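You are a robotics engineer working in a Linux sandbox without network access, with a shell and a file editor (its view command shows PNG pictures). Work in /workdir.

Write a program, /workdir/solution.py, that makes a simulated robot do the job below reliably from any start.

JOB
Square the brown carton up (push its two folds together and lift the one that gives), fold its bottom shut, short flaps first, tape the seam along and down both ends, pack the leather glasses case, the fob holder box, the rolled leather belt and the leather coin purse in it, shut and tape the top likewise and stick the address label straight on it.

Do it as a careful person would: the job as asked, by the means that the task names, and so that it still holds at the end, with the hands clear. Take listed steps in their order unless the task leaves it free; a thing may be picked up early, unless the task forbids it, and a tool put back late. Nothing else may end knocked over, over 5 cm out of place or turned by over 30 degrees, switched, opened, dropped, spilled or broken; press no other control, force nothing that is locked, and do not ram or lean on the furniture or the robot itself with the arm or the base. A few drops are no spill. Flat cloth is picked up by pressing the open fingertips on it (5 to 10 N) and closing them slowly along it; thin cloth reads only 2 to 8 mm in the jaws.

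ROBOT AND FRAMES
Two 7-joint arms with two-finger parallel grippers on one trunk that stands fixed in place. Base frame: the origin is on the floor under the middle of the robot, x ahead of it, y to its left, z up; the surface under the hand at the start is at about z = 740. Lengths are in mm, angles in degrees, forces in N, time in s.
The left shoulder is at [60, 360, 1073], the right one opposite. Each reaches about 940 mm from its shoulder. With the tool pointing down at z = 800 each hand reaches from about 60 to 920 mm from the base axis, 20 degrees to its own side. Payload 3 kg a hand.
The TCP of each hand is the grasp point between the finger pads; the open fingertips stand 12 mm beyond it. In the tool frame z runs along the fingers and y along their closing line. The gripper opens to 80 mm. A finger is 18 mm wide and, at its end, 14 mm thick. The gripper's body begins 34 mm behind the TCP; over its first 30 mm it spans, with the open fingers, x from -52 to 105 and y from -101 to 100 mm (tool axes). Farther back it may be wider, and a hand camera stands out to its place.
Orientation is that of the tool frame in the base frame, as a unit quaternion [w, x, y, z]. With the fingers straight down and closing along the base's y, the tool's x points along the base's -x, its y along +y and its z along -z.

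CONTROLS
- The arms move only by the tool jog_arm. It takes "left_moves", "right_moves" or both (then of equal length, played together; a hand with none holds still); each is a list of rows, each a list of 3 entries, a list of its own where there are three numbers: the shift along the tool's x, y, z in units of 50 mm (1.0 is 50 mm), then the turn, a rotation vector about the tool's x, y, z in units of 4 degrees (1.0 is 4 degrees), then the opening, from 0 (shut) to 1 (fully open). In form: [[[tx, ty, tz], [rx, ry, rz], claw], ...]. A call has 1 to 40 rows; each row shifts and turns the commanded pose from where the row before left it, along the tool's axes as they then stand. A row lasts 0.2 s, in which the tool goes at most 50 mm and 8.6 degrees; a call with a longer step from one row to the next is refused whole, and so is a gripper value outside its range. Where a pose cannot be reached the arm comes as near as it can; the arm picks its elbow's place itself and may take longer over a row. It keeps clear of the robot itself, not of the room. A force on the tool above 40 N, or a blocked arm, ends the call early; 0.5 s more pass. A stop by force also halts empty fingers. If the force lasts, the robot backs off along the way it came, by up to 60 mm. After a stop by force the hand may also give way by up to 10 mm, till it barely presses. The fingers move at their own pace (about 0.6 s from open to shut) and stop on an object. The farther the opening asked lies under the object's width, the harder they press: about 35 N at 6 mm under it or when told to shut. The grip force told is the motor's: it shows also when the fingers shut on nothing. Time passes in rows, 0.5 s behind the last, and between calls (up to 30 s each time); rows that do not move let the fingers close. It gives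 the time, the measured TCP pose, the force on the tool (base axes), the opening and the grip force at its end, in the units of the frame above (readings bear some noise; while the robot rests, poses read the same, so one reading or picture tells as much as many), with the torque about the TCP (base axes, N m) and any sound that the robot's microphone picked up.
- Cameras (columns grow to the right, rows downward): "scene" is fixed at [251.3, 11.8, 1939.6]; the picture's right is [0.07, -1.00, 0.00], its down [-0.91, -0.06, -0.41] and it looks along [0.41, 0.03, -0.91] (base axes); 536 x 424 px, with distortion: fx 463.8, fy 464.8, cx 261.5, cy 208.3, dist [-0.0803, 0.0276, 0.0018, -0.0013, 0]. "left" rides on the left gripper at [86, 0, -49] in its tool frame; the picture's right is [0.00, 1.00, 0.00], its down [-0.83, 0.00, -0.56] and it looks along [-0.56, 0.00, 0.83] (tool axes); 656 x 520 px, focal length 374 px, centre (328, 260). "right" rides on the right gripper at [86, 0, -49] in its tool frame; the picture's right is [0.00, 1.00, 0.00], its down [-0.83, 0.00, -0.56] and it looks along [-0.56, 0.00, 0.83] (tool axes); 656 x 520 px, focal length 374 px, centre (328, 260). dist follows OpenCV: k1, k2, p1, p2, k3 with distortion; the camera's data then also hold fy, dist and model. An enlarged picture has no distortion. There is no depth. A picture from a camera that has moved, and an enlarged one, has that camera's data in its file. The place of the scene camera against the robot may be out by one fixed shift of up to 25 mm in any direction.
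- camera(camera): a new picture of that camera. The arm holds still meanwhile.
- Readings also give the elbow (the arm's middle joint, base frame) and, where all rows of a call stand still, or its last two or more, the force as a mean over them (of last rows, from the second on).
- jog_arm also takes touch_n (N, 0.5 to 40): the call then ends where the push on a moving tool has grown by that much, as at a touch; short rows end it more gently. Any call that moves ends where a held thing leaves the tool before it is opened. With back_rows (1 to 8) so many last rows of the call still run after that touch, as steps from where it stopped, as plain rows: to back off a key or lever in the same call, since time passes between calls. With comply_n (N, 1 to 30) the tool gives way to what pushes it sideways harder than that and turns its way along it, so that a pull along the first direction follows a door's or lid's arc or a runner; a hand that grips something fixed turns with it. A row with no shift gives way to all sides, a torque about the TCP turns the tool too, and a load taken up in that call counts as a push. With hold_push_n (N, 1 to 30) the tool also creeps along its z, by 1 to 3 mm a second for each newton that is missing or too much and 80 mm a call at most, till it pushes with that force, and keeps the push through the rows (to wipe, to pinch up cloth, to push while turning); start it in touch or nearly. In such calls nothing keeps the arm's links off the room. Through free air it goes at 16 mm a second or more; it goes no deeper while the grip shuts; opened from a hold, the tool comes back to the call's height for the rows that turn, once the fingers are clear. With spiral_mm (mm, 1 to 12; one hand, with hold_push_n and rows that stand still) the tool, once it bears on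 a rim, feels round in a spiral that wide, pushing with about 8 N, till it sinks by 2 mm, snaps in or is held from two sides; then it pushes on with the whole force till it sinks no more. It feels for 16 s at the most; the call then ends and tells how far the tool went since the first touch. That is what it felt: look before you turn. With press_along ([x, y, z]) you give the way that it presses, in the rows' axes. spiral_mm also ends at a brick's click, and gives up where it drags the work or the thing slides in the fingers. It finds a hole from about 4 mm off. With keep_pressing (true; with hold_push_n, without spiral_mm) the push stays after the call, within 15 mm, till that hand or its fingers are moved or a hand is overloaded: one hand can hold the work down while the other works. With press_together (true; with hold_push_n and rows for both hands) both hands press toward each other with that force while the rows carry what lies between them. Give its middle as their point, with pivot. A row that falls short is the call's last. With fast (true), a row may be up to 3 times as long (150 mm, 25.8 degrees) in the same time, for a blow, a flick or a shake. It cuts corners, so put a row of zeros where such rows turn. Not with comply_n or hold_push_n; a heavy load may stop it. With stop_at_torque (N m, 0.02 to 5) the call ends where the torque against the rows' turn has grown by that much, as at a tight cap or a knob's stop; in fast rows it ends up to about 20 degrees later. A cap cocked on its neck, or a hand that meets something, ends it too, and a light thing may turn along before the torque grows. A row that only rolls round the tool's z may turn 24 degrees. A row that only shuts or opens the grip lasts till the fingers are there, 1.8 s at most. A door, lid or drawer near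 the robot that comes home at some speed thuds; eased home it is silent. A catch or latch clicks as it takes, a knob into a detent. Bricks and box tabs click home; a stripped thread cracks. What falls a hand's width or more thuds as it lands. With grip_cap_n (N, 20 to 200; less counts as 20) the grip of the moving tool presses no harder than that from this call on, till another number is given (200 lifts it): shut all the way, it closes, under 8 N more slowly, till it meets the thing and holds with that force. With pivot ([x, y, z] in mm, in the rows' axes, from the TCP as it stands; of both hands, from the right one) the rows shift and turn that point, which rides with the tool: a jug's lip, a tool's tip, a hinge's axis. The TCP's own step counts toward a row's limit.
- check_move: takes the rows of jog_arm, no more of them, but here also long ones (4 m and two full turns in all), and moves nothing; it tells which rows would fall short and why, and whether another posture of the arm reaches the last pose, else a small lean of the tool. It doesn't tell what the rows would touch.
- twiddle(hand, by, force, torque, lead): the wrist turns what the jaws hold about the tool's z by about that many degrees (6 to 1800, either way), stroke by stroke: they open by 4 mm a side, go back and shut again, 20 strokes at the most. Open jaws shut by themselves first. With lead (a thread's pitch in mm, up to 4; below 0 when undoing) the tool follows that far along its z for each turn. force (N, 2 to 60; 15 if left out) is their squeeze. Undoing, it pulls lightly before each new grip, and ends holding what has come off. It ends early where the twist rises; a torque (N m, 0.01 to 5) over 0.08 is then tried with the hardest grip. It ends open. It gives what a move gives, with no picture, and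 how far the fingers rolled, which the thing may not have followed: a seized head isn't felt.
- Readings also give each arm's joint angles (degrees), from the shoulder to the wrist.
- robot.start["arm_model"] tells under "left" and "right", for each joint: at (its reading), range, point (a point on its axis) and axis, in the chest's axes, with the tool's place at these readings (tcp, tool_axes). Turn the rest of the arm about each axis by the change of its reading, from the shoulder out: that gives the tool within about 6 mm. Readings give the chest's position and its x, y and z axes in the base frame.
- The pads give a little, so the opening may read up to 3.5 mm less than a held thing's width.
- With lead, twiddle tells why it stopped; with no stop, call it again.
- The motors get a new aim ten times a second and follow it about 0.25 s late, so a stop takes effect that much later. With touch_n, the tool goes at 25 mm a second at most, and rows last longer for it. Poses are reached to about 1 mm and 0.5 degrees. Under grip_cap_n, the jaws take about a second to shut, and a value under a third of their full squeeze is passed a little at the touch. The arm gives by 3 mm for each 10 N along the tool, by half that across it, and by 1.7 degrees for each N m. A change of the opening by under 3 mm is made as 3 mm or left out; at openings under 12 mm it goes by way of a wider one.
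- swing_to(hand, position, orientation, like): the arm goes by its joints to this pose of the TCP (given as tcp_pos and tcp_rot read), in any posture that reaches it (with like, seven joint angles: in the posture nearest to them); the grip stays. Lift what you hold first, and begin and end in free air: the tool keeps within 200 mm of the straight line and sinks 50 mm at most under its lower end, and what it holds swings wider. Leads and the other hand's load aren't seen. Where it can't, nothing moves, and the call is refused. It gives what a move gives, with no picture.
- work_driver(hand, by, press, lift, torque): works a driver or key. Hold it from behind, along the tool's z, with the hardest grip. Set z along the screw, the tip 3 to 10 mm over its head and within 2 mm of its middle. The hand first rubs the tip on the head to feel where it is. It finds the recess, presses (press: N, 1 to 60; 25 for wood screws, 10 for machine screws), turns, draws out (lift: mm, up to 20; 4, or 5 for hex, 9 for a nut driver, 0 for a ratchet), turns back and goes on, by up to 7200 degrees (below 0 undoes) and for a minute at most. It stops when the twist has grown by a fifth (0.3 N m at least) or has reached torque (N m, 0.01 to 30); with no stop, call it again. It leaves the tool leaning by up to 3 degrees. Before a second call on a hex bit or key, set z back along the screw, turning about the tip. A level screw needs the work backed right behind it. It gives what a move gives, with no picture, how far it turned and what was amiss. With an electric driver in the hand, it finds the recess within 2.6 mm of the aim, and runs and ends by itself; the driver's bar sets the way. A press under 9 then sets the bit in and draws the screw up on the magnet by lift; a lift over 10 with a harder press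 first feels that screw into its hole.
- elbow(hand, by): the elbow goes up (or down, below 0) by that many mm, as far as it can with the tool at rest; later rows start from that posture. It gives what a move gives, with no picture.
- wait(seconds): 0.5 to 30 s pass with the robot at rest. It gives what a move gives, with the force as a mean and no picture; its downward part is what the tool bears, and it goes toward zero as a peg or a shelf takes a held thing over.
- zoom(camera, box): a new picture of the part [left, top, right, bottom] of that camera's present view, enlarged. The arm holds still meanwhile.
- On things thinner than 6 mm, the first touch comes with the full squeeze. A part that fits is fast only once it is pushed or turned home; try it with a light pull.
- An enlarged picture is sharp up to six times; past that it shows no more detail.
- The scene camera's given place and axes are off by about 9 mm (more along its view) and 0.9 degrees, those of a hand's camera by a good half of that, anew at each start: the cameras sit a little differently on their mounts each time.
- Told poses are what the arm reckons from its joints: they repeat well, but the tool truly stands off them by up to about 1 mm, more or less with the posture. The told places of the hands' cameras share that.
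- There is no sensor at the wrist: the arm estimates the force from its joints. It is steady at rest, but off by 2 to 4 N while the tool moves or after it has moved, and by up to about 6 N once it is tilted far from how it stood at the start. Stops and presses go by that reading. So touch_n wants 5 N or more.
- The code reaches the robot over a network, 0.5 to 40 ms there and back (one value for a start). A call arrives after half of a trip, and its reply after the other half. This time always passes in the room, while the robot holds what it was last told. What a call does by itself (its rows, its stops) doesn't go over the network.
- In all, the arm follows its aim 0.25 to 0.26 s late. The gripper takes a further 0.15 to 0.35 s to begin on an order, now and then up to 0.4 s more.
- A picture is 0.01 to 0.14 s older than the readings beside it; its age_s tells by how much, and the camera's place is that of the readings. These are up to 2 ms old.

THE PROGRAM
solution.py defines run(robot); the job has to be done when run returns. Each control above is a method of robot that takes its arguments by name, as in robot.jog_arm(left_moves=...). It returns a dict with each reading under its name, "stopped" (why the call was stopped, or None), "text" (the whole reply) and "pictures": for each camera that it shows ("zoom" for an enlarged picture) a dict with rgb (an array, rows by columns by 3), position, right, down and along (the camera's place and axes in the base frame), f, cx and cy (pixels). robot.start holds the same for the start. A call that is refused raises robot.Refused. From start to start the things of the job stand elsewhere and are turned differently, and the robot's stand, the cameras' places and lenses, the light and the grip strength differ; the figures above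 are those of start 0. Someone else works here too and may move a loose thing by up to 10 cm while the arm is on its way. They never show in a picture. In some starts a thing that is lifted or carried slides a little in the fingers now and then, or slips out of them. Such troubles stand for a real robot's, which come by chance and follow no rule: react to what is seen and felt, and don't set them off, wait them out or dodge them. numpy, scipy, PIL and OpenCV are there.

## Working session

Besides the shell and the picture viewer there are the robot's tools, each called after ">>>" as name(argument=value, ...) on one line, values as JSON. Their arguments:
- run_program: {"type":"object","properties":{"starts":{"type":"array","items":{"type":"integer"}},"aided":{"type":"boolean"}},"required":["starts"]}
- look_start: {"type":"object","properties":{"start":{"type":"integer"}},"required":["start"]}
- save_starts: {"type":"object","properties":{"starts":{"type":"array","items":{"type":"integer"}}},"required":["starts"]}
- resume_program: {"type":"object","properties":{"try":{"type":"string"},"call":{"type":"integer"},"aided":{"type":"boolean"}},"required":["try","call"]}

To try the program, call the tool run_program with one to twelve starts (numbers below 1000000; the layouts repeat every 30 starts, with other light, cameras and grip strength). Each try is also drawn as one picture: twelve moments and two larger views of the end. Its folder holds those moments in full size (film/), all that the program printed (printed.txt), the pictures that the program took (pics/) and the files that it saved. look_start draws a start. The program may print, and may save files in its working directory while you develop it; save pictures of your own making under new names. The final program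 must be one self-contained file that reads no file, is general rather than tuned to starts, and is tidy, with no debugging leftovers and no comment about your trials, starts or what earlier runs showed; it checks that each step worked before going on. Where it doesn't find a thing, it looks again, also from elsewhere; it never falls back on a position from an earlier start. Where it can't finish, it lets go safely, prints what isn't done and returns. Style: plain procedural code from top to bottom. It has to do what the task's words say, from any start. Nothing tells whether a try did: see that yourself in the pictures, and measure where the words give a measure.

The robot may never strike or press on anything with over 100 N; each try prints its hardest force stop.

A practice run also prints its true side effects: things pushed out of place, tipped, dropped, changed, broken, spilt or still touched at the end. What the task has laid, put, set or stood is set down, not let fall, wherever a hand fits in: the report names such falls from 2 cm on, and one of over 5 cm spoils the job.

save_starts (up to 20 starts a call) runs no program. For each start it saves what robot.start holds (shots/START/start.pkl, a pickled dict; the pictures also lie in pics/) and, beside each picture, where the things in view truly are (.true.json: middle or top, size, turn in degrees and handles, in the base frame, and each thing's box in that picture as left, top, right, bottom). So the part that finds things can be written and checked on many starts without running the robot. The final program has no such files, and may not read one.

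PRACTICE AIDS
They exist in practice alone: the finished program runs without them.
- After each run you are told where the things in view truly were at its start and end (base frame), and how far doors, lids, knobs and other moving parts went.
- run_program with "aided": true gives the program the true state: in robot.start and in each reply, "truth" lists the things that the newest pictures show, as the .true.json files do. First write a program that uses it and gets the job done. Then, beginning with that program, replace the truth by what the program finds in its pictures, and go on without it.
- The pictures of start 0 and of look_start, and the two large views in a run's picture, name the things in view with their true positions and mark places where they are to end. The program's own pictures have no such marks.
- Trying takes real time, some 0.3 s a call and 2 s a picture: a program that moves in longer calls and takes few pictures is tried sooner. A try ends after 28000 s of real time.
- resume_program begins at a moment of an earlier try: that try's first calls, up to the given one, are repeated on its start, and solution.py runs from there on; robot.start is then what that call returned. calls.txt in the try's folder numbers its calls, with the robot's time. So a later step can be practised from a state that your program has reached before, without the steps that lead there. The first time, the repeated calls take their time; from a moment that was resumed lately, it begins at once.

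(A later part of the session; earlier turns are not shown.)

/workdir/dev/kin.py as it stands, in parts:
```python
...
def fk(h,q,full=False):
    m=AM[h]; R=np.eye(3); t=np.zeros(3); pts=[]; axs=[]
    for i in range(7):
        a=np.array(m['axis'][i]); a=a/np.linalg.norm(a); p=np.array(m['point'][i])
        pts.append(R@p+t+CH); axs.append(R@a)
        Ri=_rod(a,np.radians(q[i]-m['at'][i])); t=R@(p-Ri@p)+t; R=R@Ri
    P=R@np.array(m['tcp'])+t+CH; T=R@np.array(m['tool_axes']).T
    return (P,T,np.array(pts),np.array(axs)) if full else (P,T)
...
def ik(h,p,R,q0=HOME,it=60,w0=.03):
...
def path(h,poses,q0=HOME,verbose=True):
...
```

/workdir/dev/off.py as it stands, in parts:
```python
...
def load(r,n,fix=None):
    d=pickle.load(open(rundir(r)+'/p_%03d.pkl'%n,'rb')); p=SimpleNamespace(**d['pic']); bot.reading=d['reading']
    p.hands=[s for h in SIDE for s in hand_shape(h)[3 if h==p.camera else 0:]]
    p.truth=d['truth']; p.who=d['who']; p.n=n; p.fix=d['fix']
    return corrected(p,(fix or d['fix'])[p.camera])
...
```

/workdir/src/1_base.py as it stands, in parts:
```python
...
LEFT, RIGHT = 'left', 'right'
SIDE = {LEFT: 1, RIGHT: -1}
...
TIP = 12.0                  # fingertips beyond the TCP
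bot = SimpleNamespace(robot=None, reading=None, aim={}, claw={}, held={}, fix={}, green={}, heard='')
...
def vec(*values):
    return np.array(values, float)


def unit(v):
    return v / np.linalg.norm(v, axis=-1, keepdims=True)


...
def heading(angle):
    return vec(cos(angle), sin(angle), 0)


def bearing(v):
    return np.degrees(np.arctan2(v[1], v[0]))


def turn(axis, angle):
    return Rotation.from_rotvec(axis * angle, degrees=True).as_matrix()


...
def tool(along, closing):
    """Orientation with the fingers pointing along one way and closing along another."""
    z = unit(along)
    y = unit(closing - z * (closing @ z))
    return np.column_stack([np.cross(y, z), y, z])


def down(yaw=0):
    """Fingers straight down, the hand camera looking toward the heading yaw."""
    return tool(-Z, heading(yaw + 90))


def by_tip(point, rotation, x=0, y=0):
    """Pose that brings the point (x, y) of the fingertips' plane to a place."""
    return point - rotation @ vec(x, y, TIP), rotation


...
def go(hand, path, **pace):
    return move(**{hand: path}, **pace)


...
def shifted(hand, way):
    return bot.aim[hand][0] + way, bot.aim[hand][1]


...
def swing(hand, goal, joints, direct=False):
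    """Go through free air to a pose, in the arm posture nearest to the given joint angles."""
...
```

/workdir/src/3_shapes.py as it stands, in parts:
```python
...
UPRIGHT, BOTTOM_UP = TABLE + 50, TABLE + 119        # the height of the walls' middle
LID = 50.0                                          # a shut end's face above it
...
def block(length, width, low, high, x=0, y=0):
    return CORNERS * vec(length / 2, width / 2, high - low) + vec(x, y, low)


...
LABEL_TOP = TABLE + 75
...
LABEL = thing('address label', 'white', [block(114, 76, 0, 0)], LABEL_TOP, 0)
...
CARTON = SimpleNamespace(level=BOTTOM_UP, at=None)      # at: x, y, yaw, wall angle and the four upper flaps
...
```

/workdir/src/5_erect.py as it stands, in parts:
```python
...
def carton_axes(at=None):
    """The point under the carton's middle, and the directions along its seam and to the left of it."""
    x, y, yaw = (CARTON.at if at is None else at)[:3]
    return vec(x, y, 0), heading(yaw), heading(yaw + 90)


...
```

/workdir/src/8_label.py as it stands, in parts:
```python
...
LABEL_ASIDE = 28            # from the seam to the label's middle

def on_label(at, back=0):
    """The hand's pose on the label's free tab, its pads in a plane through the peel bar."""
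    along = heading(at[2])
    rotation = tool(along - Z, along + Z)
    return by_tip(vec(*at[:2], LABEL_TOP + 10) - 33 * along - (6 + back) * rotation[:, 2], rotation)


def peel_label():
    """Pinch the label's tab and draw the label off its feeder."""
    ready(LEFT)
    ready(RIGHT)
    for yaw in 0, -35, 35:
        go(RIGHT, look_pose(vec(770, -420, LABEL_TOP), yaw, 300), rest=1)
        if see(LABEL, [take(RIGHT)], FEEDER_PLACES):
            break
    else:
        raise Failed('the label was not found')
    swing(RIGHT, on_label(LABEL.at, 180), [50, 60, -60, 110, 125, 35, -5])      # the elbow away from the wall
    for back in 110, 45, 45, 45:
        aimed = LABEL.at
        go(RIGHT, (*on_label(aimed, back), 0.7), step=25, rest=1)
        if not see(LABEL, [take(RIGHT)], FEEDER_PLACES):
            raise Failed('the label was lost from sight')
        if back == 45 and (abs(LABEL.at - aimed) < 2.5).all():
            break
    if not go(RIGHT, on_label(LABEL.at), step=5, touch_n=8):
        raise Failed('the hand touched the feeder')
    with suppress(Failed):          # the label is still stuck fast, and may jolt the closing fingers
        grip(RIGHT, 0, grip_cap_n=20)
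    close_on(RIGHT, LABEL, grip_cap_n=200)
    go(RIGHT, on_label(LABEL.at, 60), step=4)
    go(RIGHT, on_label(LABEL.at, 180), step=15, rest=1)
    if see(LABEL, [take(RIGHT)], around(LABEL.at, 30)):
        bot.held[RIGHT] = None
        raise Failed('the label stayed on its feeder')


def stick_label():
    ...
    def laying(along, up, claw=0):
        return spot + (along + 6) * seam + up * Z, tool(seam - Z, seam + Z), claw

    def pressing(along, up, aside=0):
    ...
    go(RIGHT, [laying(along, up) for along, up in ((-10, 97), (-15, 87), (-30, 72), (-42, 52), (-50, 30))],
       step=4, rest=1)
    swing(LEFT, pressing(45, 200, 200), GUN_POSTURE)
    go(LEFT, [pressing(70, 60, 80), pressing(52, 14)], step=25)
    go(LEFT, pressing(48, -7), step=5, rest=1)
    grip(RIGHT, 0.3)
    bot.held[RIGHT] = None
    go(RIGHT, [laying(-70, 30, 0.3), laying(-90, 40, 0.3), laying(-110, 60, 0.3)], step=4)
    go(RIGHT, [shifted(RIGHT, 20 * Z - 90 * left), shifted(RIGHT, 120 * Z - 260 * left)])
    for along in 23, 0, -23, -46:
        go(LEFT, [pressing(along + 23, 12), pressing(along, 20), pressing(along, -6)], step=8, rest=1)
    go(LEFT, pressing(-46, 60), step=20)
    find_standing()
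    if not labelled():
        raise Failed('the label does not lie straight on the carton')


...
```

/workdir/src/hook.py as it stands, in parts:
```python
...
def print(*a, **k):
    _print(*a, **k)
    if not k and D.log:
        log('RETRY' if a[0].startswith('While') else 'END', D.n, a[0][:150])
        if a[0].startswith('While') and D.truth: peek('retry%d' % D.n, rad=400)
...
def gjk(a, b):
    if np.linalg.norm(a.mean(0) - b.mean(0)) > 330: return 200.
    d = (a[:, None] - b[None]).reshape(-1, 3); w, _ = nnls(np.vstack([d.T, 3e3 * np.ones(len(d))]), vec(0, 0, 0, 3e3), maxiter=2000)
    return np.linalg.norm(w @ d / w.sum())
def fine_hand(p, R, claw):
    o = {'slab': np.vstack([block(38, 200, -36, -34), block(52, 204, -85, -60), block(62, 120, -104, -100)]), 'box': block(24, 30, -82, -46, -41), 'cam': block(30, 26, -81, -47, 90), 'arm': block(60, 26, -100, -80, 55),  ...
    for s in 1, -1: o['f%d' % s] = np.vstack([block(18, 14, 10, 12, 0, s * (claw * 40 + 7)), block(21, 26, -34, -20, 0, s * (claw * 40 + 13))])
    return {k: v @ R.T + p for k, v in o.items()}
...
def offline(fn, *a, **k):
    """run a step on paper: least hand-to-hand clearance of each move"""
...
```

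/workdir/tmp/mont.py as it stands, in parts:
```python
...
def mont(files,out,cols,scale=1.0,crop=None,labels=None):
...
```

View /workdir/tmp/m.png

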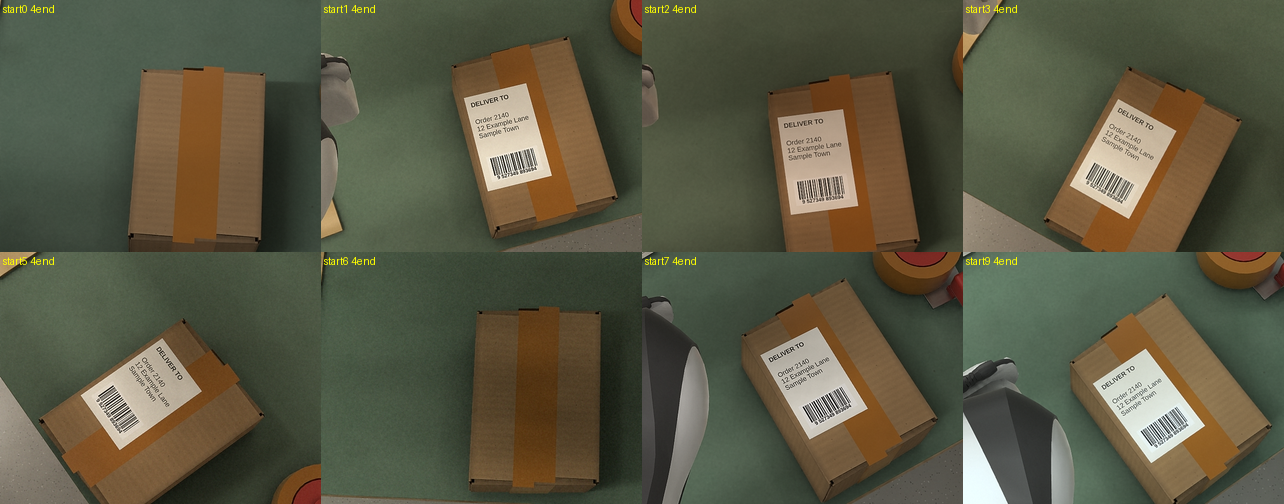

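```bash
cd /workdir && cat dev/kin.py; python3 - <<'E'
import json,glob
for s in range(30):
    o={}
    for f in glob.glob(f'shots/{s}/pics/*.true.json'):
        d=json.load(open(f))
        d=d if isinstance(d,list) else d.get('things',d)
        for t in d:
            o[t['name']]=t
    l=o.get('address label'); g=o.get('red tape gun')
    print(s, l and (l['centre'],l['yaw']+90), g and (g['centre'][:2],g['yaw']))
E
grep -n -A12 'STAGE.*tape the top' runs/107_start0/log.txt | cut -c1-200; grep -n -A12 'STAGE.*tape the top' runs/107_start6/log.txt | cut -c1-200
```

```text
import numpy as np, pickle
from scipy.spatial.transform import Rotation as Rot
from scipy.optimize import least_squares
_s=pickle.load(open('/workdir/shots/0/start.pkl','rb')); AM=_s['arm_model']; CH=np.array([0,0,1072.9])
def _rod(a,t):
    K=np.array([[0,-a[2],a[1]],[a[2],0,-a[0]],[-a[1],a[0],0]]); return np.eye(3)+np.sin(t)*K+(1-np.cos(t))*K@K
def fk(h,q,full=False):
    m=AM[h]; R=np.eye(3); t=np.zeros(3); pts=[]; axs=[]
    for i in range(7):
        a=np.array(m['axis'][i]); a=a/np.linalg.norm(a); p=np.array(m['point'][i])
        pts.append(R@p+t+CH); axs.append(R@a)
        Ri=_rod(a,np.radians(q[i]-m['at'][i])); t=R@(p-Ri@p)+t; R=R@Ri
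    P=R@np.array(m['tcp'])+t+CH; T=R@np.array(m['tool_axes']).T
    return (P,T,np.array(pts),np.array(axs)) if full else (P,T)
LO=np.array([r[0] for r in AM['right']['range']]); HI=np.array([r[1] for r in AM['right']['range']])
HOME=np.array([15,-5,5,126,0,59,20.])
def ik(h,p,R,q0=HOME,it=60,w0=.03):
    q=np.array(q0,float); mid=(LO+HI)/2
    for k in range(it):
        P,T,pts,axs=fk(h,q,True)
        e=np.r_[(p-P)/300,Rot.from_matrix(R@T.T).as_rotvec()]
        J=np.vstack([np.cross(axs,P-pts).T/300,axs.T])
        u=(q-mid)/((HI-LO)/2); g=-np.sign(u)*np.abs(u)**7
        Ji=J.T@np.linalg.inv(J@J.T+2e-3*np.eye(6))
        N=np.eye(7)-np.linalg.pinv(J)@J
        d=Ji@e+(N@g)*(w0*10 if k<it-8 else 0)
        d*=min(1,.3/max(1e-9,np.abs(d).max()))
        q=np.clip(q+np.degrees(d),LO,HI)
    P,T=fk(h,q)
    return q,np.linalg.norm(p-P)+5*np.degrees(np.linalg.norm(Rot.from_matrix(R@T.T).as_rotvec()))
def margin(q):
    m=np.minimum(q-LO,HI-q); m[3]=min(HI[3]-q[3],q[3]-27); return m.min()
def path(h,poses,q0=HOME,verbose=True):
    q=np.array(q0,float); p0,R0=fk(h,q); out=[]
    for p,R in poses:
        p=np.array(p,float); rv=Rot.from_matrix(R0.T@R).as_rotvec(); n=int(max(1,np.linalg.norm(p-p0)/50,np.linalg.norm(rv)/.2)); worst=0; mm=99
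        for i in range(1,n+1):
            q,e=ik(h,p0+(p-p0)*i/n,R0@Rot.from_rotvec(rv*i/n).as_matrix(),q,it=14); worst=max(worst,e); mm=min(mm,margin(q))
        p0,R0=p,R; out.append((q,worst,mm))
        if verbose:
            pts=fk(h,q,True)[2]
            print(h[0],np.round(p).astype(int),'q',np.round(q).astype(int),'err %.0f marg %.0f'%(worst,mm),'elb',np.round(pts[3]).astype(int),'wr',np.round(pts[5]).astype(int))
    return out
def best(h,poses,n=14,seed=0,show=2):
    """postures for a chain of poses with the widest joint margin"""
    rs=np.random.RandomState(seed); res=[]; s=1 if h=='right' else -1
    for k in range(n):
        q0=HOME*np.array([s,1,s,1,1,1,1])+rs.randn(7)*np.array([35,20,35,15,50,25,90])
        q,e=ik(h,np.array(poses[0][0],float),poses[0][1],np.clip(q0,LO+5,HI-5),it=50)
        if e>2: continue
        if any(np.abs(q-r[2]).max()<25 for r in res): continue
        o=path(h,poses,q,False)
        res.append((max(x[1] for x in o),min(x[2] for x in o),q,o[-1][0]))
    res.sort(key=lambda r:(r[0]>3,-r[1],r[0]))
    for r in res[:show]:
        pts=fk(h,r[2],True)[2]
        print(' ',h[0],'err %.0f marg %.0f'%r[:2],np.round(r[2]).astype(int),'->',np.round(r[3]).astype(int),'elb',np.round(pts[3]).astype(int))
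    if not res: print(' ',h[0],'none')
    return res
def sols(h,p,R,n=60,seed=0):
    rs=np.random.RandomState(seed); out=[]
    for k in range(n):
        q0=LO+(HI-LO)*rs.uniform(.08,.92,7); q0[1]=rs.uniform(-40,70); q0[0]=rs.uniform(-90,90); q0[2]=rs.uniform(-90,90)
        q,e=ik(h,np.array(p,float),R,q0,it=45,w0=.02)
        if e<1.5: out.append((margin(q),q))
    out.sort(key=lambda t:-t[0]); res=[]
    for m,q in out:
        if all(np.abs(q-r[1]).max()>45 for r in res): res.append((m,q))
    return res
def show(h,p,R,k=3,n=30):
    print(np.round(p).astype(int),' | '.join('m%d %s'%(m,' '.join('%d'%a for a in q)) for m,q in sols(h,p,R,n)[:k]))
def swivel(h,p,R,q0,steps=(-90,-60,-30,0,30,60,90)):
    """walk the null space from q0; joint 3 changes by the steps"""
    def solve(q,q3):
        f=lambda x:(lambda P,T:np.r_[(p-P)/300,Rot.from_matrix(R@T.T).as_rotvec()])(*fk(h,np.r_[x[:2],q3,x[2:]]))
        r=least_squares(f,np.r_[q[:2],q[3:]]); return np.r_[r.x[:2],q3,r.x[2:]],np.abs(r.fun).max()
    q,e=ik(h,p,R,q0,w0=0); out=[]
    def null(q,d):
        P,T,pts,axs=fk(h,q,True); J=np.vstack([np.cross(axs,P-pts).T/300,axs.T]); n=np.linalg.svd(J)[2][-1]
        return n*np.sign(n@d)
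    for sgn in (-1,1):
        qq=q.copy(); d=np.array([0,0,sgn,0,0,0,0.]); d=null(qq,d); L=[]
        for k in range(1,61):
            d=null(qq,d); qq=qq+3*d
            for _ in range(2):
                P,T,pts,axs=fk(h,qq,True); J=np.vstack([np.cross(axs,P-pts).T/300,axs.T]); qq=qq+np.degrees(np.linalg.pinv(J)@np.r_[(p-P)/300,Rot.from_matrix(R@T.T).as_rotvec()])
            if k%10==0: L.append(qq.copy())
        out=L[::-1]+[q] if sgn<0 else out+L
    for q in out:
        if margin(q)>-12: print('   ',np.round(q).astype(int),'m%.0f'%margin(q),'elb',np.round(fk(h,q,True)[2][3]).astype(int))
0 ([746.0, -430.0, 815.0], 35.0) ([732.0, -251.0], 1.0)
1 ([783.0, -413.0, 815.0], -14.0) ([732.0, -253.0], 2.0)
2 ([809.0, -433.0, 815.0], -5.0) ([730.0, -269.0], 7.0)
3 ([771.0, -415.0, 815.0], -15.0) ([739.0, -256.0], -5.0)
4 ([773.0, -411.0, 815.0], -22.0) ([725.0, -253.0], 3.0)
5 ([808.0, -418.0, 815.0], 22.0) ([707.0, -242.0], -3.0)
6 ([788.0, -418.0, 815.0], -30.0) ([728.0, -249.0], -1.0)
7 ([775.0, -399.0, 815.0], -9.0) ([732.0, -248.0], -2.0)
8 ([732.0, -425.0, 815.0], 12.0) ([729.0, -243.0], -5.0)
9 ([791.0, -431.0, 815.0], -9.0) ([739.0, -262.0], 3.0)
10 ([734.0, -407.0, 815.0], -4.0) ([715.0, -243.0], -5.0)
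11 ([796.0, -412.0, 815.0], -14.0) ([740.0, -249.0], 0.0)
12 ([757.0, -415.0, 815.0], 6.0) ([717.0, -247.0], -1.0)
13 ([773.0, -423.0, 815.0], -10.0) ([741.0, -277.0], -1.0)
14 ([791.0, -421.0, 815.0], 3.0) ([718.0, -246.0], -2.0)
15 ([800.0, -422.0, 815.0], -21.0) ([720.0, -244.0], -4.0)
16 ([745.0, -397.0, 815.0], -25.0) None
17 ([753.0, -390.0, 815.0], -5.0) ([740.0, -250.0], 0.0)
18 ([790.0, -430.0, 815.0], 19.0) ([714.0, -246.0], 7.0)
19 ([797.0, -409.0, 815.0], 10.0) None
20 ([755.0, -413.0, 815.0], -22.0) ([715.0, -258.0], 3.0)
21 ([740.0, -457.0, 815.0], 26.0) ([725.0, -246.0], 4.0)
22 ([772.0, -407.0, 815.0], 15.0) ([740.0, -250.0], 0.0)
23 ([809.0, -441.0, 815.0], 8.0) ([731.0, -255.0], 12.0)
24 ([784.0, -415.0, 815.0], -19.0) ([713.0, -261.0], -2.0)
25 ([765.0, -412.0, 815.0], -21.0) ([744.0, -246.0], -6.0)
26 ([772.0, -394.0, 815.0], 2.0) ([740.0, -250.0], 0.0)
27 ([774.0, -405.0, 815.0], 0.0) ([740.0, -249.0], 0.0)
28 ([774.0, -405.0, 815.0], 0.0) ([740.0, -249.0], 0.0)
29 ([774.0, -405.0, 815.0], 0.0) ([740.0, -249.0], 0.0)
129:STAGE 384 tape the top True
130-  see 388 address label [ 746.2 -429.5   35. ] q1.9 err [0.2 0.5 0. ]
131-  ! 389 ['stopped (right hand): the arm was blocked (hand on something outside); the commanded pose is now the measured one']
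132-RETRY 389 While trying to peel the label: stopped (right hand): the arm was blocked (hand on something outside); the commanded pose is now the measured one
133-  ## 390 retry389 @646,37,790 y-1.0 t90 btf=90 bw=92
134-  ! 393 ['stopped in row 2 (right hand): the arm was blocked (hand on something outside); the commanded pose is now the measured one']
135-  FAIL retreat:255 [ 42  31 -67 123  77  65 -28] [ 620.2 -480.1  934. ] F [-0.2 -0.4 -1.2]
136-  ! 394 ['stopped in row 2 (right hand): the arm was blocked; the commanded pose is now the measured one']
137-  FAIL retreat:257 [ 42  30 -67 123  76  65 -27] [ 620.1 -480.   939.9] F [-0.5  0.1 -1.4]
138-  ! 395 ['stopped in row 3 (right hand): the arm was blocked; the commanded pose is now the measured one']
139-  FAIL withdraw:244 [ -6 -22  -1 139  -1  63  -8] [ 49  24 -74 123  69  65 -22] [ 480.6  419.5 1089.6] [ 620.2 -480.7  993.3] F [1.7 0.4 0.8] [-0.7  0.7  1.4]
140-RETRY 395 While trying to peel the label: stopped in row 3 (right hand): the arm was blocked; the commanded pose is now the measured one
141-  ## 396 retry395 @646,37,790 y-1.0 t90 btf=90 bw=92
130:STAGE 373 tape the top True
131-  see 377 address label [ 786.6 -418.5  -30.1] q1.7 err [-1.4 -0.5 -0.1]
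132-  see 380 address label [ 786.8 -418.6  -29.5] q1.7 err [-1.2 -0.6  0.5]
133-  see 382 address label [ 786.5 -418.5  -29.2] q1.7 err [-1.5 -0.5  0.8]
134-384 peel_label:1355 r (749 -397 843) e(2 -1 5) F(5 -5 1) o0 
135-385 peel_label:1356 r (749 -397 843) e(2 -1 5) F(5 -5 1) o0 
136-  see 388 address label [ 705.3 -563.4   66.9] q0.2 err [  37.3 -212.4  -84.1]
137-STAGE 388 peel the label True
138-  ! 389 stick_label:1376 swing_to was refused: it found no way there; nothing moved
139-  ! 390 stick_label:1376 swing_to was refused: it found no way there; nothing moved
140-RETRY 390 While trying to stick the label on: swing_to was refused: it found no way there; nothing moved
141-  ## 391 retry390 @644,36,790 y0.0 t90 bbf=90 btf=90 bw=92 ftf=90 ltf=90 rtf=90
142-  ! 395 ['right hand out of reach, approached as far as the arm can: row 4 (row 4: joint 5, 6 at its end (1 is at the shoulder); short by 21.0 mm and 1.0 degrees)']
```

```bash
cd /workdir && python3 - <<'E'
import sys,glob
sys.path.insert(0,'tmp'); from mont import mont
fs=sorted(glob.glob('runs/107_start0/s_retry*.png'))[1:4]+sorted(glob.glob('runs/107_start0/film/*'))[-3:]
print(fs)
mont(fs,'tmp/m.png',3,0.8)
E
```

```text
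['runs/107_start0/s_retry389.png', 'runs/107_start0/s_retry395.png', 'runs/107_start0/s_retry410.png', 'runs/107_start0/film/09_801s.png', 'runs/107_start0/film/10_938s.png', 'runs/107_start0/film/11_1064s.png']
```

View /workdir/tmp/m.png

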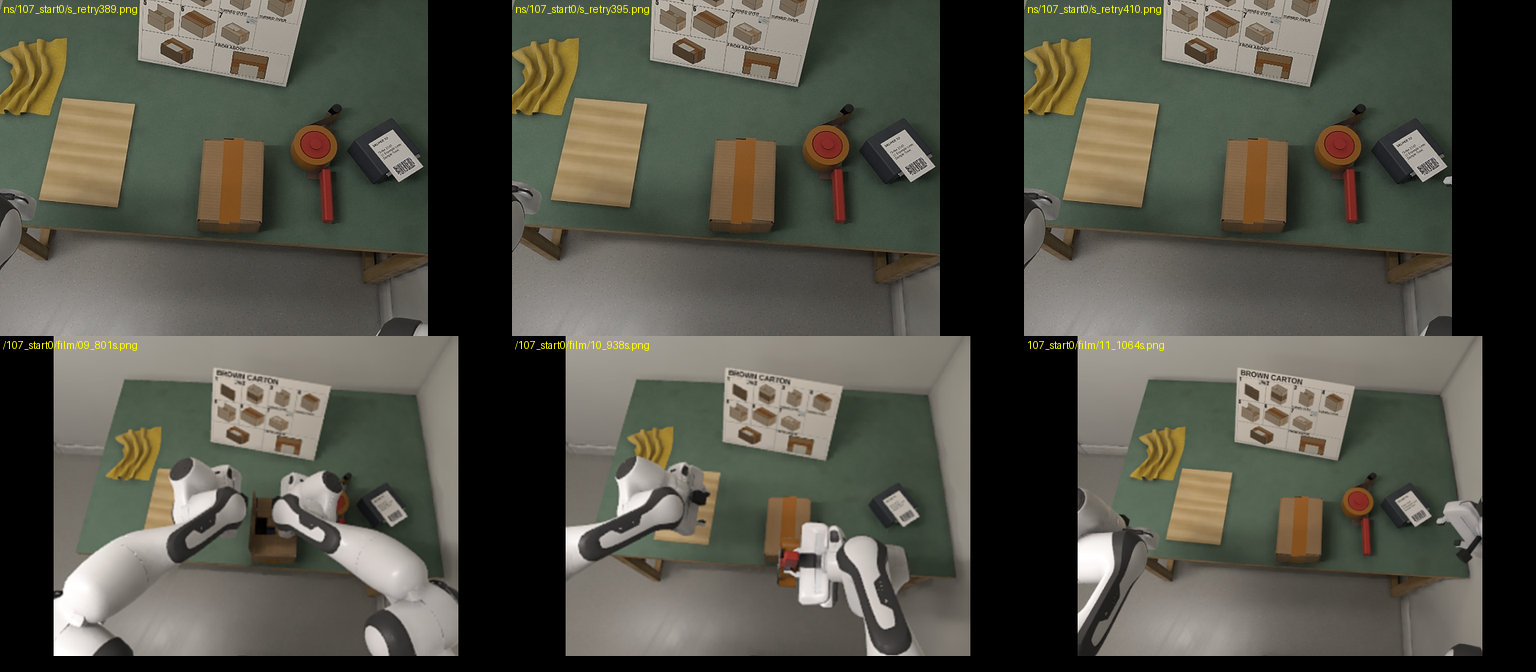

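```bash
cd /workdir && cat dev/paper.py | head -30; python3 - <<'E'
import pickle,glob,numpy as np
for r in ['107_start6','107_start1','107_start5','107_start9']:
    for f in sorted(glob.glob(f'runs/{r}/p_*.pkl')):
        d=pickle.load(open(f,'rb'))
        if 'label' in d['who']:
            print(r,f[-7:-4],d['who'],np.round(d['reading']['right_tcp_pos']),np.round(d['reading']['right_joint angles']).astype(int),np.round(d['reading']['right_elbow']))
E
```

```text
"""offline: exec this; gives src + hook with hands at their sides"""
import glob,sys
for _f in sorted(glob.glob('/workdir/src/[0-9]*.py'))+['/workdir/src/hook.py']: exec(compile(open(_f).read(),_f,'exec'))
sys.path.insert(0,'/workdir/dev'); sys.path.insert(0,'/workdir/tmp')
for h in SIDE: bot.aim[h]=(vec(620,240*SIDE[h],1100),down(-65*SIDE[h])); bot.claw[h]=1
import json
def layouts():
    for d in sorted(glob.glob('/workdir/shots/*'), key=lambda d: int(d.split('/')[-1])):
        T={}
        for f in glob.glob(d+'/pics/*.true.json'):
            j=json.load(open(f)); j=j if isinstance(j,list) else j.get('things',j)
            for t in j: T[t['name']]=t
        yield int(d.split('/')[-1]),T
def solids(T):
    o={}
    for n,t in T.items():
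        c=vec(*t['centre']) if 'centre' in t else None
        if n=='red tape gun':
            for k,v in dict(roll=drum(56,-29,29,*HUB[:2]),handle=HANDLE,head=block(60,50,-29,29,125,-40)).items(): o[k]=v@turn(Z,t['yaw']).T+c
        elif n=='address label': o['label']=block(100,150,-75,2)@turn(Z,t['yaw']).T+c
        elif any(k in n for k in('leather','fob','order board')) and 'goal' not in n:
            s=t['size']; o[n]=block(s[0],s[1],-s[2]/2,s[2]/2)@turn(Z,t['yaw']).T+c
    return o
def against(poses):
    """least clearance between hands at poses [(p,R,claw)] and the things, per layout"""
    out=[]
    for k,T in layouts():
        S=solids(T); out.append((*min((gjk(u,v),i,j) for P in poses for i,u in fine_hand(*P).items() for j,v in S.items()),k))
    return [('%.0f'%a,*b) for a,*b in sorted(out)]
command=lambda *a,**k: None
107_start6 377 peel_label:1340 [ 718. -420. 1032.] [-6 22  0 95  0 64 -5] [ 252. -378. 1337.]
107_start6 380 peel_label:1348 [ 679. -357.  916.] [ 46  37 -32 111 114 -17  25] [ 265. -215. 1282.]
107_start6 382 peel_label:1348 [ 719. -380.  870.] [ 40  47 -31 103 112 -13  27] [ 302. -214. 1237.]
107_start6 388 peel_label:1359 [ 635. -333.  965.] [ 52  26 -35 119 116 -22  21] [ 219. -230. 1327.]
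107_start1 460 peel_label:1340 [ 718. -420. 1033.] [-6 21  1 95  0 64 -5] [ 251. -379. 1337.]
107_start1 463 peel_label:1348 [ 664. -383.  916.] [ 68  45 -63 123 125  14  10] [ 222. -156. 1270.]
107_start1 465 peel_label:1348 [ 708. -397.  869.] [ 59  55 -58 114 127  17  12] [ 268. -153. 1217.]
107_start1 471 peel_label:1359 [ 614. -377.  965.] [ 80  32 -72 132 121   7   6] [ 170. -186. 1327.]
107_start1 496 labelled:1401 [ 604. -135. 1115.] [ 22   5   0 105   0  69 -42] [ 164. -317. 1380.]
107_start5 468 peel_label:1340 [ 718. -420. 1032.] [-5 22  0 95  0 64 -5] [ 252. -378. 1337.]
107_start5 471 peel_label:1348 [ 693. -462.  915.] [ 49  43 -65 121 111  50 -19] [ 274. -229. 1282.]
107_start5 473 peel_label:1348 [ 736. -447.  870.] [ 43  52 -59 112 117  50 -17] [ 309. -223. 1235.]
107_start5 479 peel_label:1359 [ 647. -482.  965.] [ 57  33 -76 129 103  50 -19] [ 229. -245. 1328.]
107_start5 504 labelled:1401 [ 602. -133. 1115.] [ 22   5   1 105   0  69 -42] [ 163. -318. 1380.]
107_start9 364 peel_label:1340 [ 718. -420. 1033.] [-5 22  0 95  0 64 -5] [ 252. -378. 1337.]
107_start9 367 peel_label:1348 [ 669. -410.  916.] [ 65  45 -64 124 124  19   4] [ 234. -168. 1272.]
107_start9 369 peel_label:1348 [ 714. -418.  870.] [ 56  55 -58 114 127  22   7] [ 278. -166. 1220.]
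107_start9 375 peel_label:1359 [ 619. -402.  966.] [ 78  32 -74 133 120  13   2] [ 176. -195. 1330.]
107_start9 397 labelled:1401 [ 605. -132. 1115.] [ 20   6   3 105   0  69 -42] [ 166. -317. 1379.]
```

View /workdir/runs/107_start9/film.png

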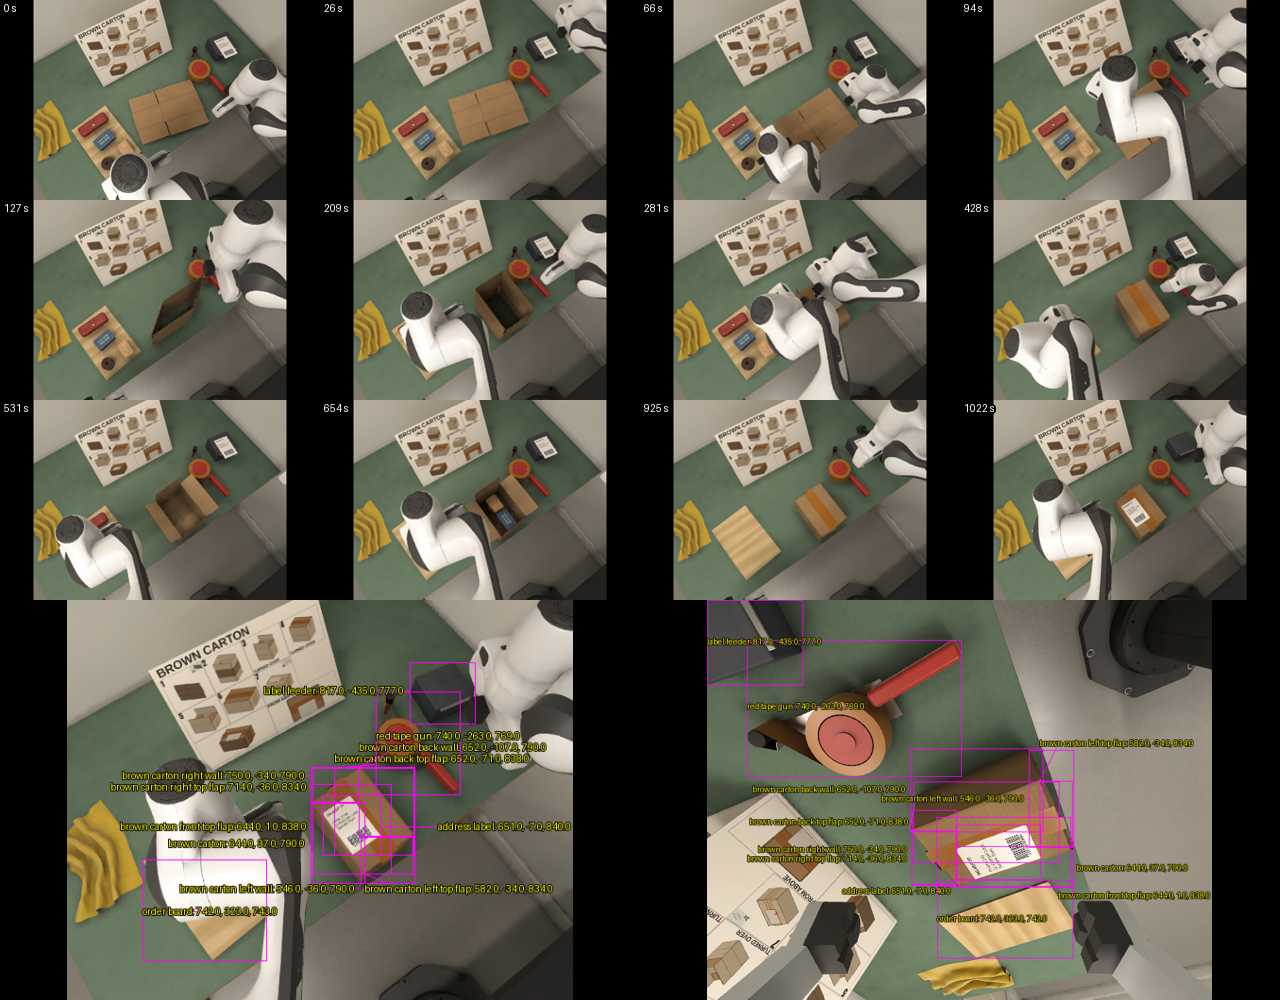

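```bash
cd /workdir && ls tmp/*.png | head -40; cat > tmp/lab.py <<'E'
exec(open('/workdir/dev/paper.py').read())
import kin
def skewed(P, phi):
    p,R=P[:2]; tip=p+R[:,2]*TIP
    return by_tip(tip, R@turn(Y,phi))
def wall(q):
    P,T,pts,axs=kin.fk('right',q,True)
    # spheres: elbow, wrist (j5/6), j7 head, hand
    j7=pts[6]; z=T[:,2]
    return min(pts[3][1]-70, pts[5][1]-65, (P-z*300)[1]-55,(P-z*210)[1]-55, min(v[:,1].min() for v in fine_hand(P,T,.7).values()))
for at in ([746,-430,35],[740,-457,26],[808,-418,22],[791,-431,-9],[745,-397,-25],[788,-418,-30]):
    for k in (0,.5):
        phi=-k*at[2]
        poses=[skewed(on_label(vec(*at),b),phi) for b in (180,110,45,0,60,180)]
        q,_=kin.ik('right',*poses[0],[50, 60, -60, 110, 125, 35, -5],w0=0)
        o=kin.path('right',poses,q,False)
        print(at,k,'wall',[int(wall(x[0])) for x in o],'marg',[int(x[2]) for x in o],np.round(o[-1][0]).astype(int))
print(wall(np.array([42,31,-67,123,77,65,-28.])))
E
python3 tmp/lab.py
```

```text
tmp/a.png
tmp/g0.png
tmp/g1.png
tmp/g2.png
tmp/g69.png
tmp/g73.png
tmp/g75.png
tmp/g80.png
tmp/in_098_start2_222.png
tmp/in_098_start2_238.png
tmp/in_098_start2_254.png
tmp/in_098_start2_270.png
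tmp/in_098_start6_222.png
tmp/in_098_start6_238.png
tmp/in_098_start6_254.png
tmp/in_098_start6_270.png
tmp/in_100_start17_388.png
tmp/in_100_start17_403.png
tmp/in_100_start17_418.png
tmp/in_100_start17_433.png
tmp/m.png
tmp/m1.png
tmp/m2.png
[746, -430, 35] 0 wall [-705, -677, -651, -632, -657, -705] marg [43, 48, 52, 48, 53, 43] [ 47  26 -75 130  89  60 -31]
[746, -430, 35] 0.5 wall [-623, -594, -568, -550, -574, -623] marg [36, 43, 36, 33, 39, 38] [ 57  20 -76 136 107  36 -42]
[740, -457, 26] 0 wall [-680, -659, -638, -625, -643, -680] marg [37, 44, 51, 48, 50, 38] [ 52  17 -78 136  90  47 -28]
[740, -457, 26] 0.5 wall [-615, -593, -573, -559, -578, -615] marg [34, 41, 37, 34, 39, 35] [ 61  15 -79 138 106  30 -38]
[808, -418, 22] 0 wall [-617, -598, -581, -569, -585, -617] marg [44, 52, 48, 44, 51, 45] [ 50  24 -67 129  98  41 -21]
[808, -418, 22] 0.5 wall [-560, -542, -524, -512, -528, -560] marg [42, 43, 39, 37, 41, 44] [ 56  25 -68 130 110  29 -26]
[791, -431, -9] 0 wall [-452, -460, -467, -472, -466, -452] marg [40, 39, 36, 36, 37, 40] [ 79  34 -76 134 119  15   3]
[791, -431, -9] 0.5 wall [-457, -465, -472, -477, -470, -457] marg [39, 39, 36, 35, 36, 39] [ 76  28 -75 134 120  17  -3]
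[745, -397, -25] 0 wall [-362, -383, -402, -416, -398, -362] marg [20, 32, 39, 34, 40, 18] [ 80  25 -58 136  96 -14  45]
[745, -397, -25] 0.5 wall [-376, -397, -417, -430, -412, -376] marg [34, 32, 29, 27, 30, 34] [ 97  42 -82 139 123  15  24]
[788, -418, -30] 0 wall [-371, -396, -419, -434, -413, -371] marg [9, 15, 18, 17, 17, 8] [ 49  26 -31 117 116 -24  21]
[788, -418, -30] 0.5 wall [-387, -412, -435, -451, -429, -387] marg [40, 36, 33, 31, 34, 37] [ 84  41 -73 130 121  12  27]
-680.0736647440922
```

```bash
cd /workdir && python3 - <<'E'
import re
p='src/8_label.py'; s=open(p).read()
s=s.replace('''def on_label(at, back=0):
    """The hand's pose on the label's free tab, its pads in a plane through the peel bar."""
    along = heading(at[2])
    rotation = tool(along - Z, along + Z)
    return by_tip(vec(*at[:2], LABEL_TOP + 10) - 33 * along - (6 + back) * rotation[:, 2], rotation)
''','''def at_tab(tip, along, at):
    """The hand's pose at the tab of a label that runs along a direction and was found at a place and yaw.

    The pads slope by 45 degrees. Between them the fingers are skewed, so that a turned feeder
    leaves the arm clear of the wall."""
    return by_tip(tip, tool(along - Z, along + Z) @ turn(Y, -at[2] / 2))


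def on_label(at, back=0):
    """The hand's pose on the label's free tab, its pads in a plane through the peel bar."""
    along = heading(at[2])
    return at_tab(vec(*at[:2], LABEL_TOP + 10) - 33 * along - (6 + back) * unit(along - Z), along, at)
''')
s=s.replace('''        return spot + (along + 6) * seam + up * Z, tool(seam - Z, seam + Z), claw
''','''        return (*at_tab(spot + (along + 14.5) * seam + (up - 8.5) * Z, seam, LABEL.home), claw)
''')
open(p,'w').write(s)
E
cat > tmp/lab2.py <<'E'
exec(open('/workdir/dev/paper.py').read())
import kin
CARTON.level=UPRIGHT; CARTON.at=vec(648,-35,0,90,90,90,90,90)
middle, seam, left = carton_axes()
spot = middle + LABEL_ASIDE * left + (UPRIGHT + LID) * Z
box=block(207,147,740,840,648,-35)
find_standing=lambda *a:None; labelled=lambda:True
for yaw in 35,0,-30:
    LABEL.home=vec(0,0,yaw)
    def laying(along, up): return at_tab(spot + (along + 14.5) * seam + (up - 8.5) * Z, seam, LABEL.home)
    poses=[laying(*a) for a in ((-30,210),(-10,120),(-30,72),(-50,30),(-70,30),(-110,60))]
    poses+=[(poses[-1][0]+20*Z-90*left,poses[-1][1]),(poses[-1][0]+120*Z-260*left,poses[-1][1])]
    q,_=kin.ik('right',*poses[0],[10, 14, 22, 116, -72, 28, -175],w0=0)
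    o=kin.path('right',poses,q,False)
    print(yaw,'marg',[int(x[2]) for x in o],np.round(o[3][0]).astype(int),'elb',[int(kin.fk('right',x[0],True)[2][3][1]) for x in o],'carton',[min((round(gjk(v,box)),k) for k,v in fine_hand(*P,.3).items() if k[0]!='f') for P in poses[3:6]])
    for h in SIDE: bot.aim[h]=(vec(480,420*SIDE[h],1050),down(0))
    offline(stick_label)
E
python3 tmp/lab2.py
```

```text
35 marg [28, 37, 44, 50, 52, 52, 40, 25] [  20   33   22  111  -86   52 -159] elb [-279, -265, -257, -249, -249, -257, -295, -343] carton [(5, 'slab'), (19, 'slab'), (69, 'slab')]
stick_label:68 gap 9 L.box R.slab at 1.75
stick_label:69 gap 13 L.box R.slab at 0.25
stick_label:70 gap 21 L.box R.slab at 0.25
stick_label:72 gap 24 L.box R.slab at 0.25
0 marg [28, 42, 52, 57, 54, 47, 38, 28] [  17   29   18  116 -103   30 -148] elb [-303, -290, -281, -271, -270, -277, -310, -355] carton [(13, 'slab'), (27, 'slab'), (77, 'slab')]
stick_label:68 gap 14 L.box R.slab at 2.00
stick_label:69 gap 16 L.box R.slab at 0.25
stick_label:70 gap 23 L.wrist R.slab at 0.25
stick_label:72 gap 28 L.wrist R.slab at 0.25
-30 marg [30, 41, 42, 33, 32, 35, 19, 0] [   6   32   24  114 -131   17 -128] elb [-317, -304, -299, -300, -303, -306, -339, -446] carton [(7, 'slab'), (21, 'slab'), (70, 'slab')]
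stick_label:68 gap 12 L.box R.slab at 2.00
stick_label:69 gap 13 L.box R.slab at 0.25
stick_label:70 gap 21 L.box R.slab at 0.25
stick_label:72 gap 25 L.box R.slab at 0.25
```

```bash
cd /workdir && python3 - <<'E'
p='src/8_label.py'; s=open(p).read()
s=s.replace("turn(Y, -at[2] / 2)","turn(Y, -0.4 * at[2])")
s=s.replace('''    swing(RIGHT, on_label(LABEL.at, 180), [50, 60, -60, 110, 125, 35, -5])      # the elbow away from the wall
    for back in 110, 45, 45, 45:''','''    swing(RIGHT, on_label(LABEL.at, 100, 90), [50, 60, -60, 110, 125, 35, -5])      # the elbow away from the wall
    for back in 100, 45, 45, 45:''')
s=s.replace("def on_label(at, back=0):","def on_label(at, back=0, up=0):").replace("LABEL_TOP + 10) - 33","LABEL_TOP + 10 + up) - 33")
s=s.replace("go(RIGHT, on_label(LABEL.at, 180), step=15, rest=1)","go(RIGHT, on_label(LABEL.at, 120, 60), step=15, rest=1)")
s=s.replace("go(RIGHT, [shifted(RIGHT, 20 * Z - 90 * left), shifted(RIGHT, 120 * Z - 260 * left)])","go(RIGHT, [shifted(RIGHT, 20 * Z - 90 * left), (spot - 80 * seam + 170 * Z - 280 * left, down(90))])")
open(p,'w').write(s)
E
cat >> tmp/lab2.py <<'E'
for yaw in 35,0,-30:
    LABEL.home=vec(0,0,yaw)
    poses=[laying(*a) for a in ((-30,210),(-50,30),(-110,60))]
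    for y in 90,:
        P=poses+[(poses[-1][0]+20*Z-90*left,poses[-1][1]),(spot - 80 * seam + 170 * Z - 280 * left, down(y))]
        print(bearing(-poses[0][1][:,0]))
        q,_=kin.ik('right',*poses[0],[10, 14, 22, 116, -72, 28, -175],w0=0); kin.path('right',P,q)
E
python3 tmp/lab2.py | cut -c1-150
```

```text
35 marg [28, 37, 45, 51, 53, 51, 39, 25] [  20   32   21  113  -88   47 -157] elb [-285, -271, -263, -254, -254, -262, -299, -346] carton [(7, 'slab')
stick_label:68 gap 11 L.box R.slab at 1.75
stick_label:69 gap 13 L.box R.slab at 0.25
stick_label:70 gap 22 L.box R.slab at 0.25
stick_label:72 gap 25 L.box R.slab at 0.25
0 marg [28, 42, 52, 57, 54, 47, 38, 28] [  17   29   18  116 -103   30 -148] elb [-303, -290, -281, -271, -270, -277, -310, -355] carton [(13, 'slab')
stick_label:68 gap 14 L.box R.slab at 2.00
stick_label:69 gap 16 L.box R.slab at 0.25
stick_label:70 gap 23 L.wrist R.slab at 0.25
stick_label:72 gap 28 L.wrist R.slab at 0.25
-30 marg [29, 45, 47, 39, 38, 42, 27, 0] [  11   30   20  115 -124   19 -132] elb [-315, -302, -294, -289, -290, -294, -325, -401] carton [(8, 'slab')
stick_label:68 gap 12 L.box R.slab at 2.00
stick_label:69 gap 13 L.box R.slab at 0.25
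stick_label:70 gap 22 L.box R.slab at 0.25
stick_label:72 gap 25 L.box R.slab at 0.25
-99.99858527677442
r [ 624   -4 1050] q [  15   15   26  111  -68   49 -181] err 0 marg 28 elb [ 201 -285 1358] wr [ 466  -39 1206]
r [604  -4 870] q [  19   32   22  113  -88   47 -157] err 0 marg 36 elb [ 269 -255 1301] wr [ 472  -33 1050]
r [544  -4 900] q [  20   22   25  123  -84   49 -155] err 0 marg 51 elb [ 226 -263 1337] wr [ 414  -32 1081]
r [544 -94 920] q [  13   11   22  134  -89   39 -155] err 0 marg 40 elb [ 187 -300 1368] wr [ 415 -122 1101]
r [ 568 -287 1010] q [ -3  -2  11 130   0  52 -82] err 0 marg 40 elb [ 132 -348 1391] wr [ 481 -299 1217]
-90.0
r [ 624   -7 1050] q [   9   12   25  117  -70   29 -181] err 0 marg 28 elb [ 191 -303 1367] wr [ 477  -95 1195]
r [604  -7 870] q [  16   29   19  116 -103   30 -148] err 0 marg 40 elb [ 267 -273 1310] wr [ 491  -81 1050]
r [544  -7 900] q [  17   19   21  127  -99   31 -146] err 0 marg 47 elb [ 221 -279 1345] wr [ 433  -80 1081]
r [544 -97 920] q [  11   10   17  135 -108   22 -143] err 0 marg 39 elb [ 186 -312 1370] wr [ 435 -167 1104]
r [ 568 -287 1010] q [ -31   45   46   61 -164  -33 -209] err 769 marg 0 elb [ 316 -444 1258] wr [ 706 -431 1295]
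-81.45241420309306
r [ 624   -9 1050] q [   5   12   24  119  -75   12 -180] err 0 marg 29 elb [ 197 -315 1366] wr [ 494 -139 1180]
r [604  -9 870] q [  11   30   20  115 -124   19 -132] err 0 marg 40 elb [ 278 -290 1306] wr [ 516 -110 1050]
r [544  -9 900] q [  11   20   22  126 -122   20 -129] err 0 marg 42 elb [ 230 -294 1344] wr [ 457 -107 1083]
r [544 -99 920] q [   1   12   24  132 -137   13 -119] err 0 marg 27 elb [ 199 -325 1367] wr [ 462 -184 1111]
r [ 568 -287 1010] q [ -31   45   46   61 -164  -33 -209] err 772 marg 0 elb [ 316 -445 1257] wr [ 706 -434 1296]
```

```bash
cd /workdir && sed -i 's/280 \* left, down(90))/280 * left, down(180))/' src/8_label.py && sed -i 's/for y in 90,:/for y in 180,:/' tmp/lab2.py && python3 tmp/lab2.py | grep '568' | cut -c1-150; grep -n -B22 -A6 'RETRY 51 ' runs/107_start1/log.txt | cut -c1-180; grep -n -B14 -A12 'RETRY 130 ' runs/107_start1/log.txt | cut -c1-180
```

```text
r [ 568 -287 1010] q [  -4   -2   12  130    0   52 -172] err 0 marg 36 elb [ 132 -348 1391] wr [ 481 -299 1217]
r [ 568 -287 1010] q [   1   -2    7  130    0   52 -172] err 0 marg 33 elb [ 132 -348 1391] wr [ 481 -299 1217]
r [ 568 -287 1010] q [  -2   -2   10  130    0   52 -172] err 0 marg 29 elb [ 132 -348 1391] wr [ 481 -299 1217]
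1-  see 28 order board [738.  328.9   6. ] q1.7 err [ 0.  -0.1 -0. ]
2-  see 28 tape gun [ 732.8 -251.3    2.2] q1.5 err [0.8 1.7 0.2]
3-STAGE 28 look over the table True
4-  see 33 lying [688.   80.2  21.1   2.6] q1.7
5-36 slide_flat:681 l (659 156 760) e(0 -1 5) F(-4 2 9) o0 
6-36 slide_flat:681 r (726 -17 765) e(0 0 6) F(-2 -2 7) o0 
7-37 slide_flat:682 l (614 159 760) e(2 -1 5) F(2 -1 7) o0 
8-37 slide_flat:682 r (614 -25 765) e(2 1 6) F(2 -1 9) o0 
9-  see 43 lying [618.6  75.1   1.6   3.3] q1.6
10-47 push_folds:708 l (604 184 755) e(1 7 0) F(1 15 1) o0 
11-47 push_folds:708 r (614 -175 759) e(1 -7 -0) F(1 -12 -0) o0 
12-48 push_folds:709 l (604 184 755) e(1 7 0) F(1 16 1) o0 
13-48 push_folds:709 r (615 -173 774) e(1 -7 0) F(-2 -14 1) o0 
14-49 push_folds:711 l (605 135 754) e(0 3 -0) F(1 5 -2) o0 
15-49 push_folds:711 r (615 -210 826) e(1 -3 0) F(-1 -6 0) o0 
16-50 push_folds:713 l (609 64 758) e(2 3 3) F(0 8 2) o0 
17-50 push_folds:713 r (616 -192 893) e(2 -3 2) F(-2 -8 5) o0 
18-  ! 51 ['stopped in row 5 (right hand): the force on the tool passed its limit at 40 N (the readings are from after the stop); the commanded pose is now the measured one']
19-  FAIL push_folds:714 [ 17  41  11 112  14  21 -76] [  8  19   6 123  10  36 -86] [608.2  61.3 756.7] [ 615.6 -216.2  885.8] F [1.2 1.8 0.1] [-0.1 -2.8  0.2]
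20:RETRY 51 While trying to open the carton and stand it on end: stopped in row 5 (right hand): the force on the tool passed its limit at 40 N (the readings are f
21-  ## 52 retry51 bw=111
22-  see 61 lying [619.9 -26.    2.1  37. ] q1.5
23-68 stand_up:745 r (694 0 964) e(1 0 5) F(-1 -1 5) o3 
24-69 stand_up:746 r (694 0 964) e(1 0 5) F(-0 1 -0) o32 
25-  see 75 standing [648  -4 -90  39   1   0   0   1] q1.6 err [0.  0.2] yaw 0.2 ang 40
26-STAGE 75 open the carton and stand it on end True
22-  see 61 lying [619.9 -26.    2.1  37. ] q1.5
23-68 stand_up:745 r (694 0 964) e(1 0 5) F(-1 -1 5) o3 
24-69 stand_up:746 r (694 0 964) e(1 0 5) F(-0 1 -0) o32 
25-  see 75 standing [648  -4 -90  39   1   0   0   1] q1.6 err [0.  0.2] yaw 0.2 ang 40
26-STAGE 75 open the carton and stand it on end True
27-  see 91 standing [646   0  39  99   1   1   1   0] q1.4 err [-0.  -0.4] yaw -0.6 ang 98
28-  see 103 standing [647 -36   1  90   5  -1   2   0] q1.3 err [-2.  -0.2] yaw 1.0 ang 90
29-STAGE 103 square the carton up True
30-107 fold_short_flaps:976 l (533 -35 904) e(2 -1 3) F(0 -0 6) o80 
31-107 fold_short_flaps:976 r (764 -38 905) e(0 0 3) F(-2 -1 6) o80 
32-108 fold_short_flaps:978 l (532 -35 915) e(2 -0 1) F(2 0 2) o80 
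33-109 fold_short_flaps:979 r (767 -66 917) e(0 1 4) F(-3 1 7) o80 
34-112 fold_short_flaps:982 l (647 -7 906) e(0 -2 3) F(-2 -2 7) o80 
35-  see 130 standing [653 -31  -1  87   4  77   3  89] q1.5 err [0.1 0. ] yaw 0.7 ang 88 lb=61 rb=60
36:RETRY 130 While trying to fold the bottom shut: the long flaps did not stay folded
37-  ## 131 retry130 @658,40,859 y178.0 t90 bw=92 lbf=61 rbf=60
38-  see 138 standing [653 -32  -1  87   4  68   3  90] q1.6 err [ 0.5 -0.8] yaw 0.6 ang 88 lb=61 rb=60
39-  see 150 standing [648 -35   0  92   5  65   2  90] q1.5 err [-0.1  0.2] yaw 0.4 ang 91 lb=60 rb=60
40-154 fold_short_flaps:976 l (533 -33 904) e(1 -1 3) F(0 0 5) o80 
41-156 fold_short_flaps:979 r (768 -67 917) e(1 1 4) F(-1 1 8) o80 
42-159 fold_short_flaps:982 l (648 -6 906) e(-0 -1 3) F(0 -1 5) o80 
43-162 start_long_flap:998 r (691 -64 975) e(1 2 5) F(-0 0 9) o0 
44-165 crease_long_flap:1003 r (691 -38 924) e(1 -0 5) F(-1 -1 10) o0 
45-168 start_long_flap:998 l (642 -4 974) e(0 -0 5) F(0 1 9) o0 
46-170 crease_long_flap:1003 l (642 -31 923) e(0 0 5) F(0 1 9) o0 
47-  see 177 standing [647 -33   1  89  52  84  53  84] q1.6 err [-0.3 -0.4] yaw 0.6 ang 90 bb=51 fb=52 lb=87 rb=87
48-STAGE 177 fold the bottom shut True
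```

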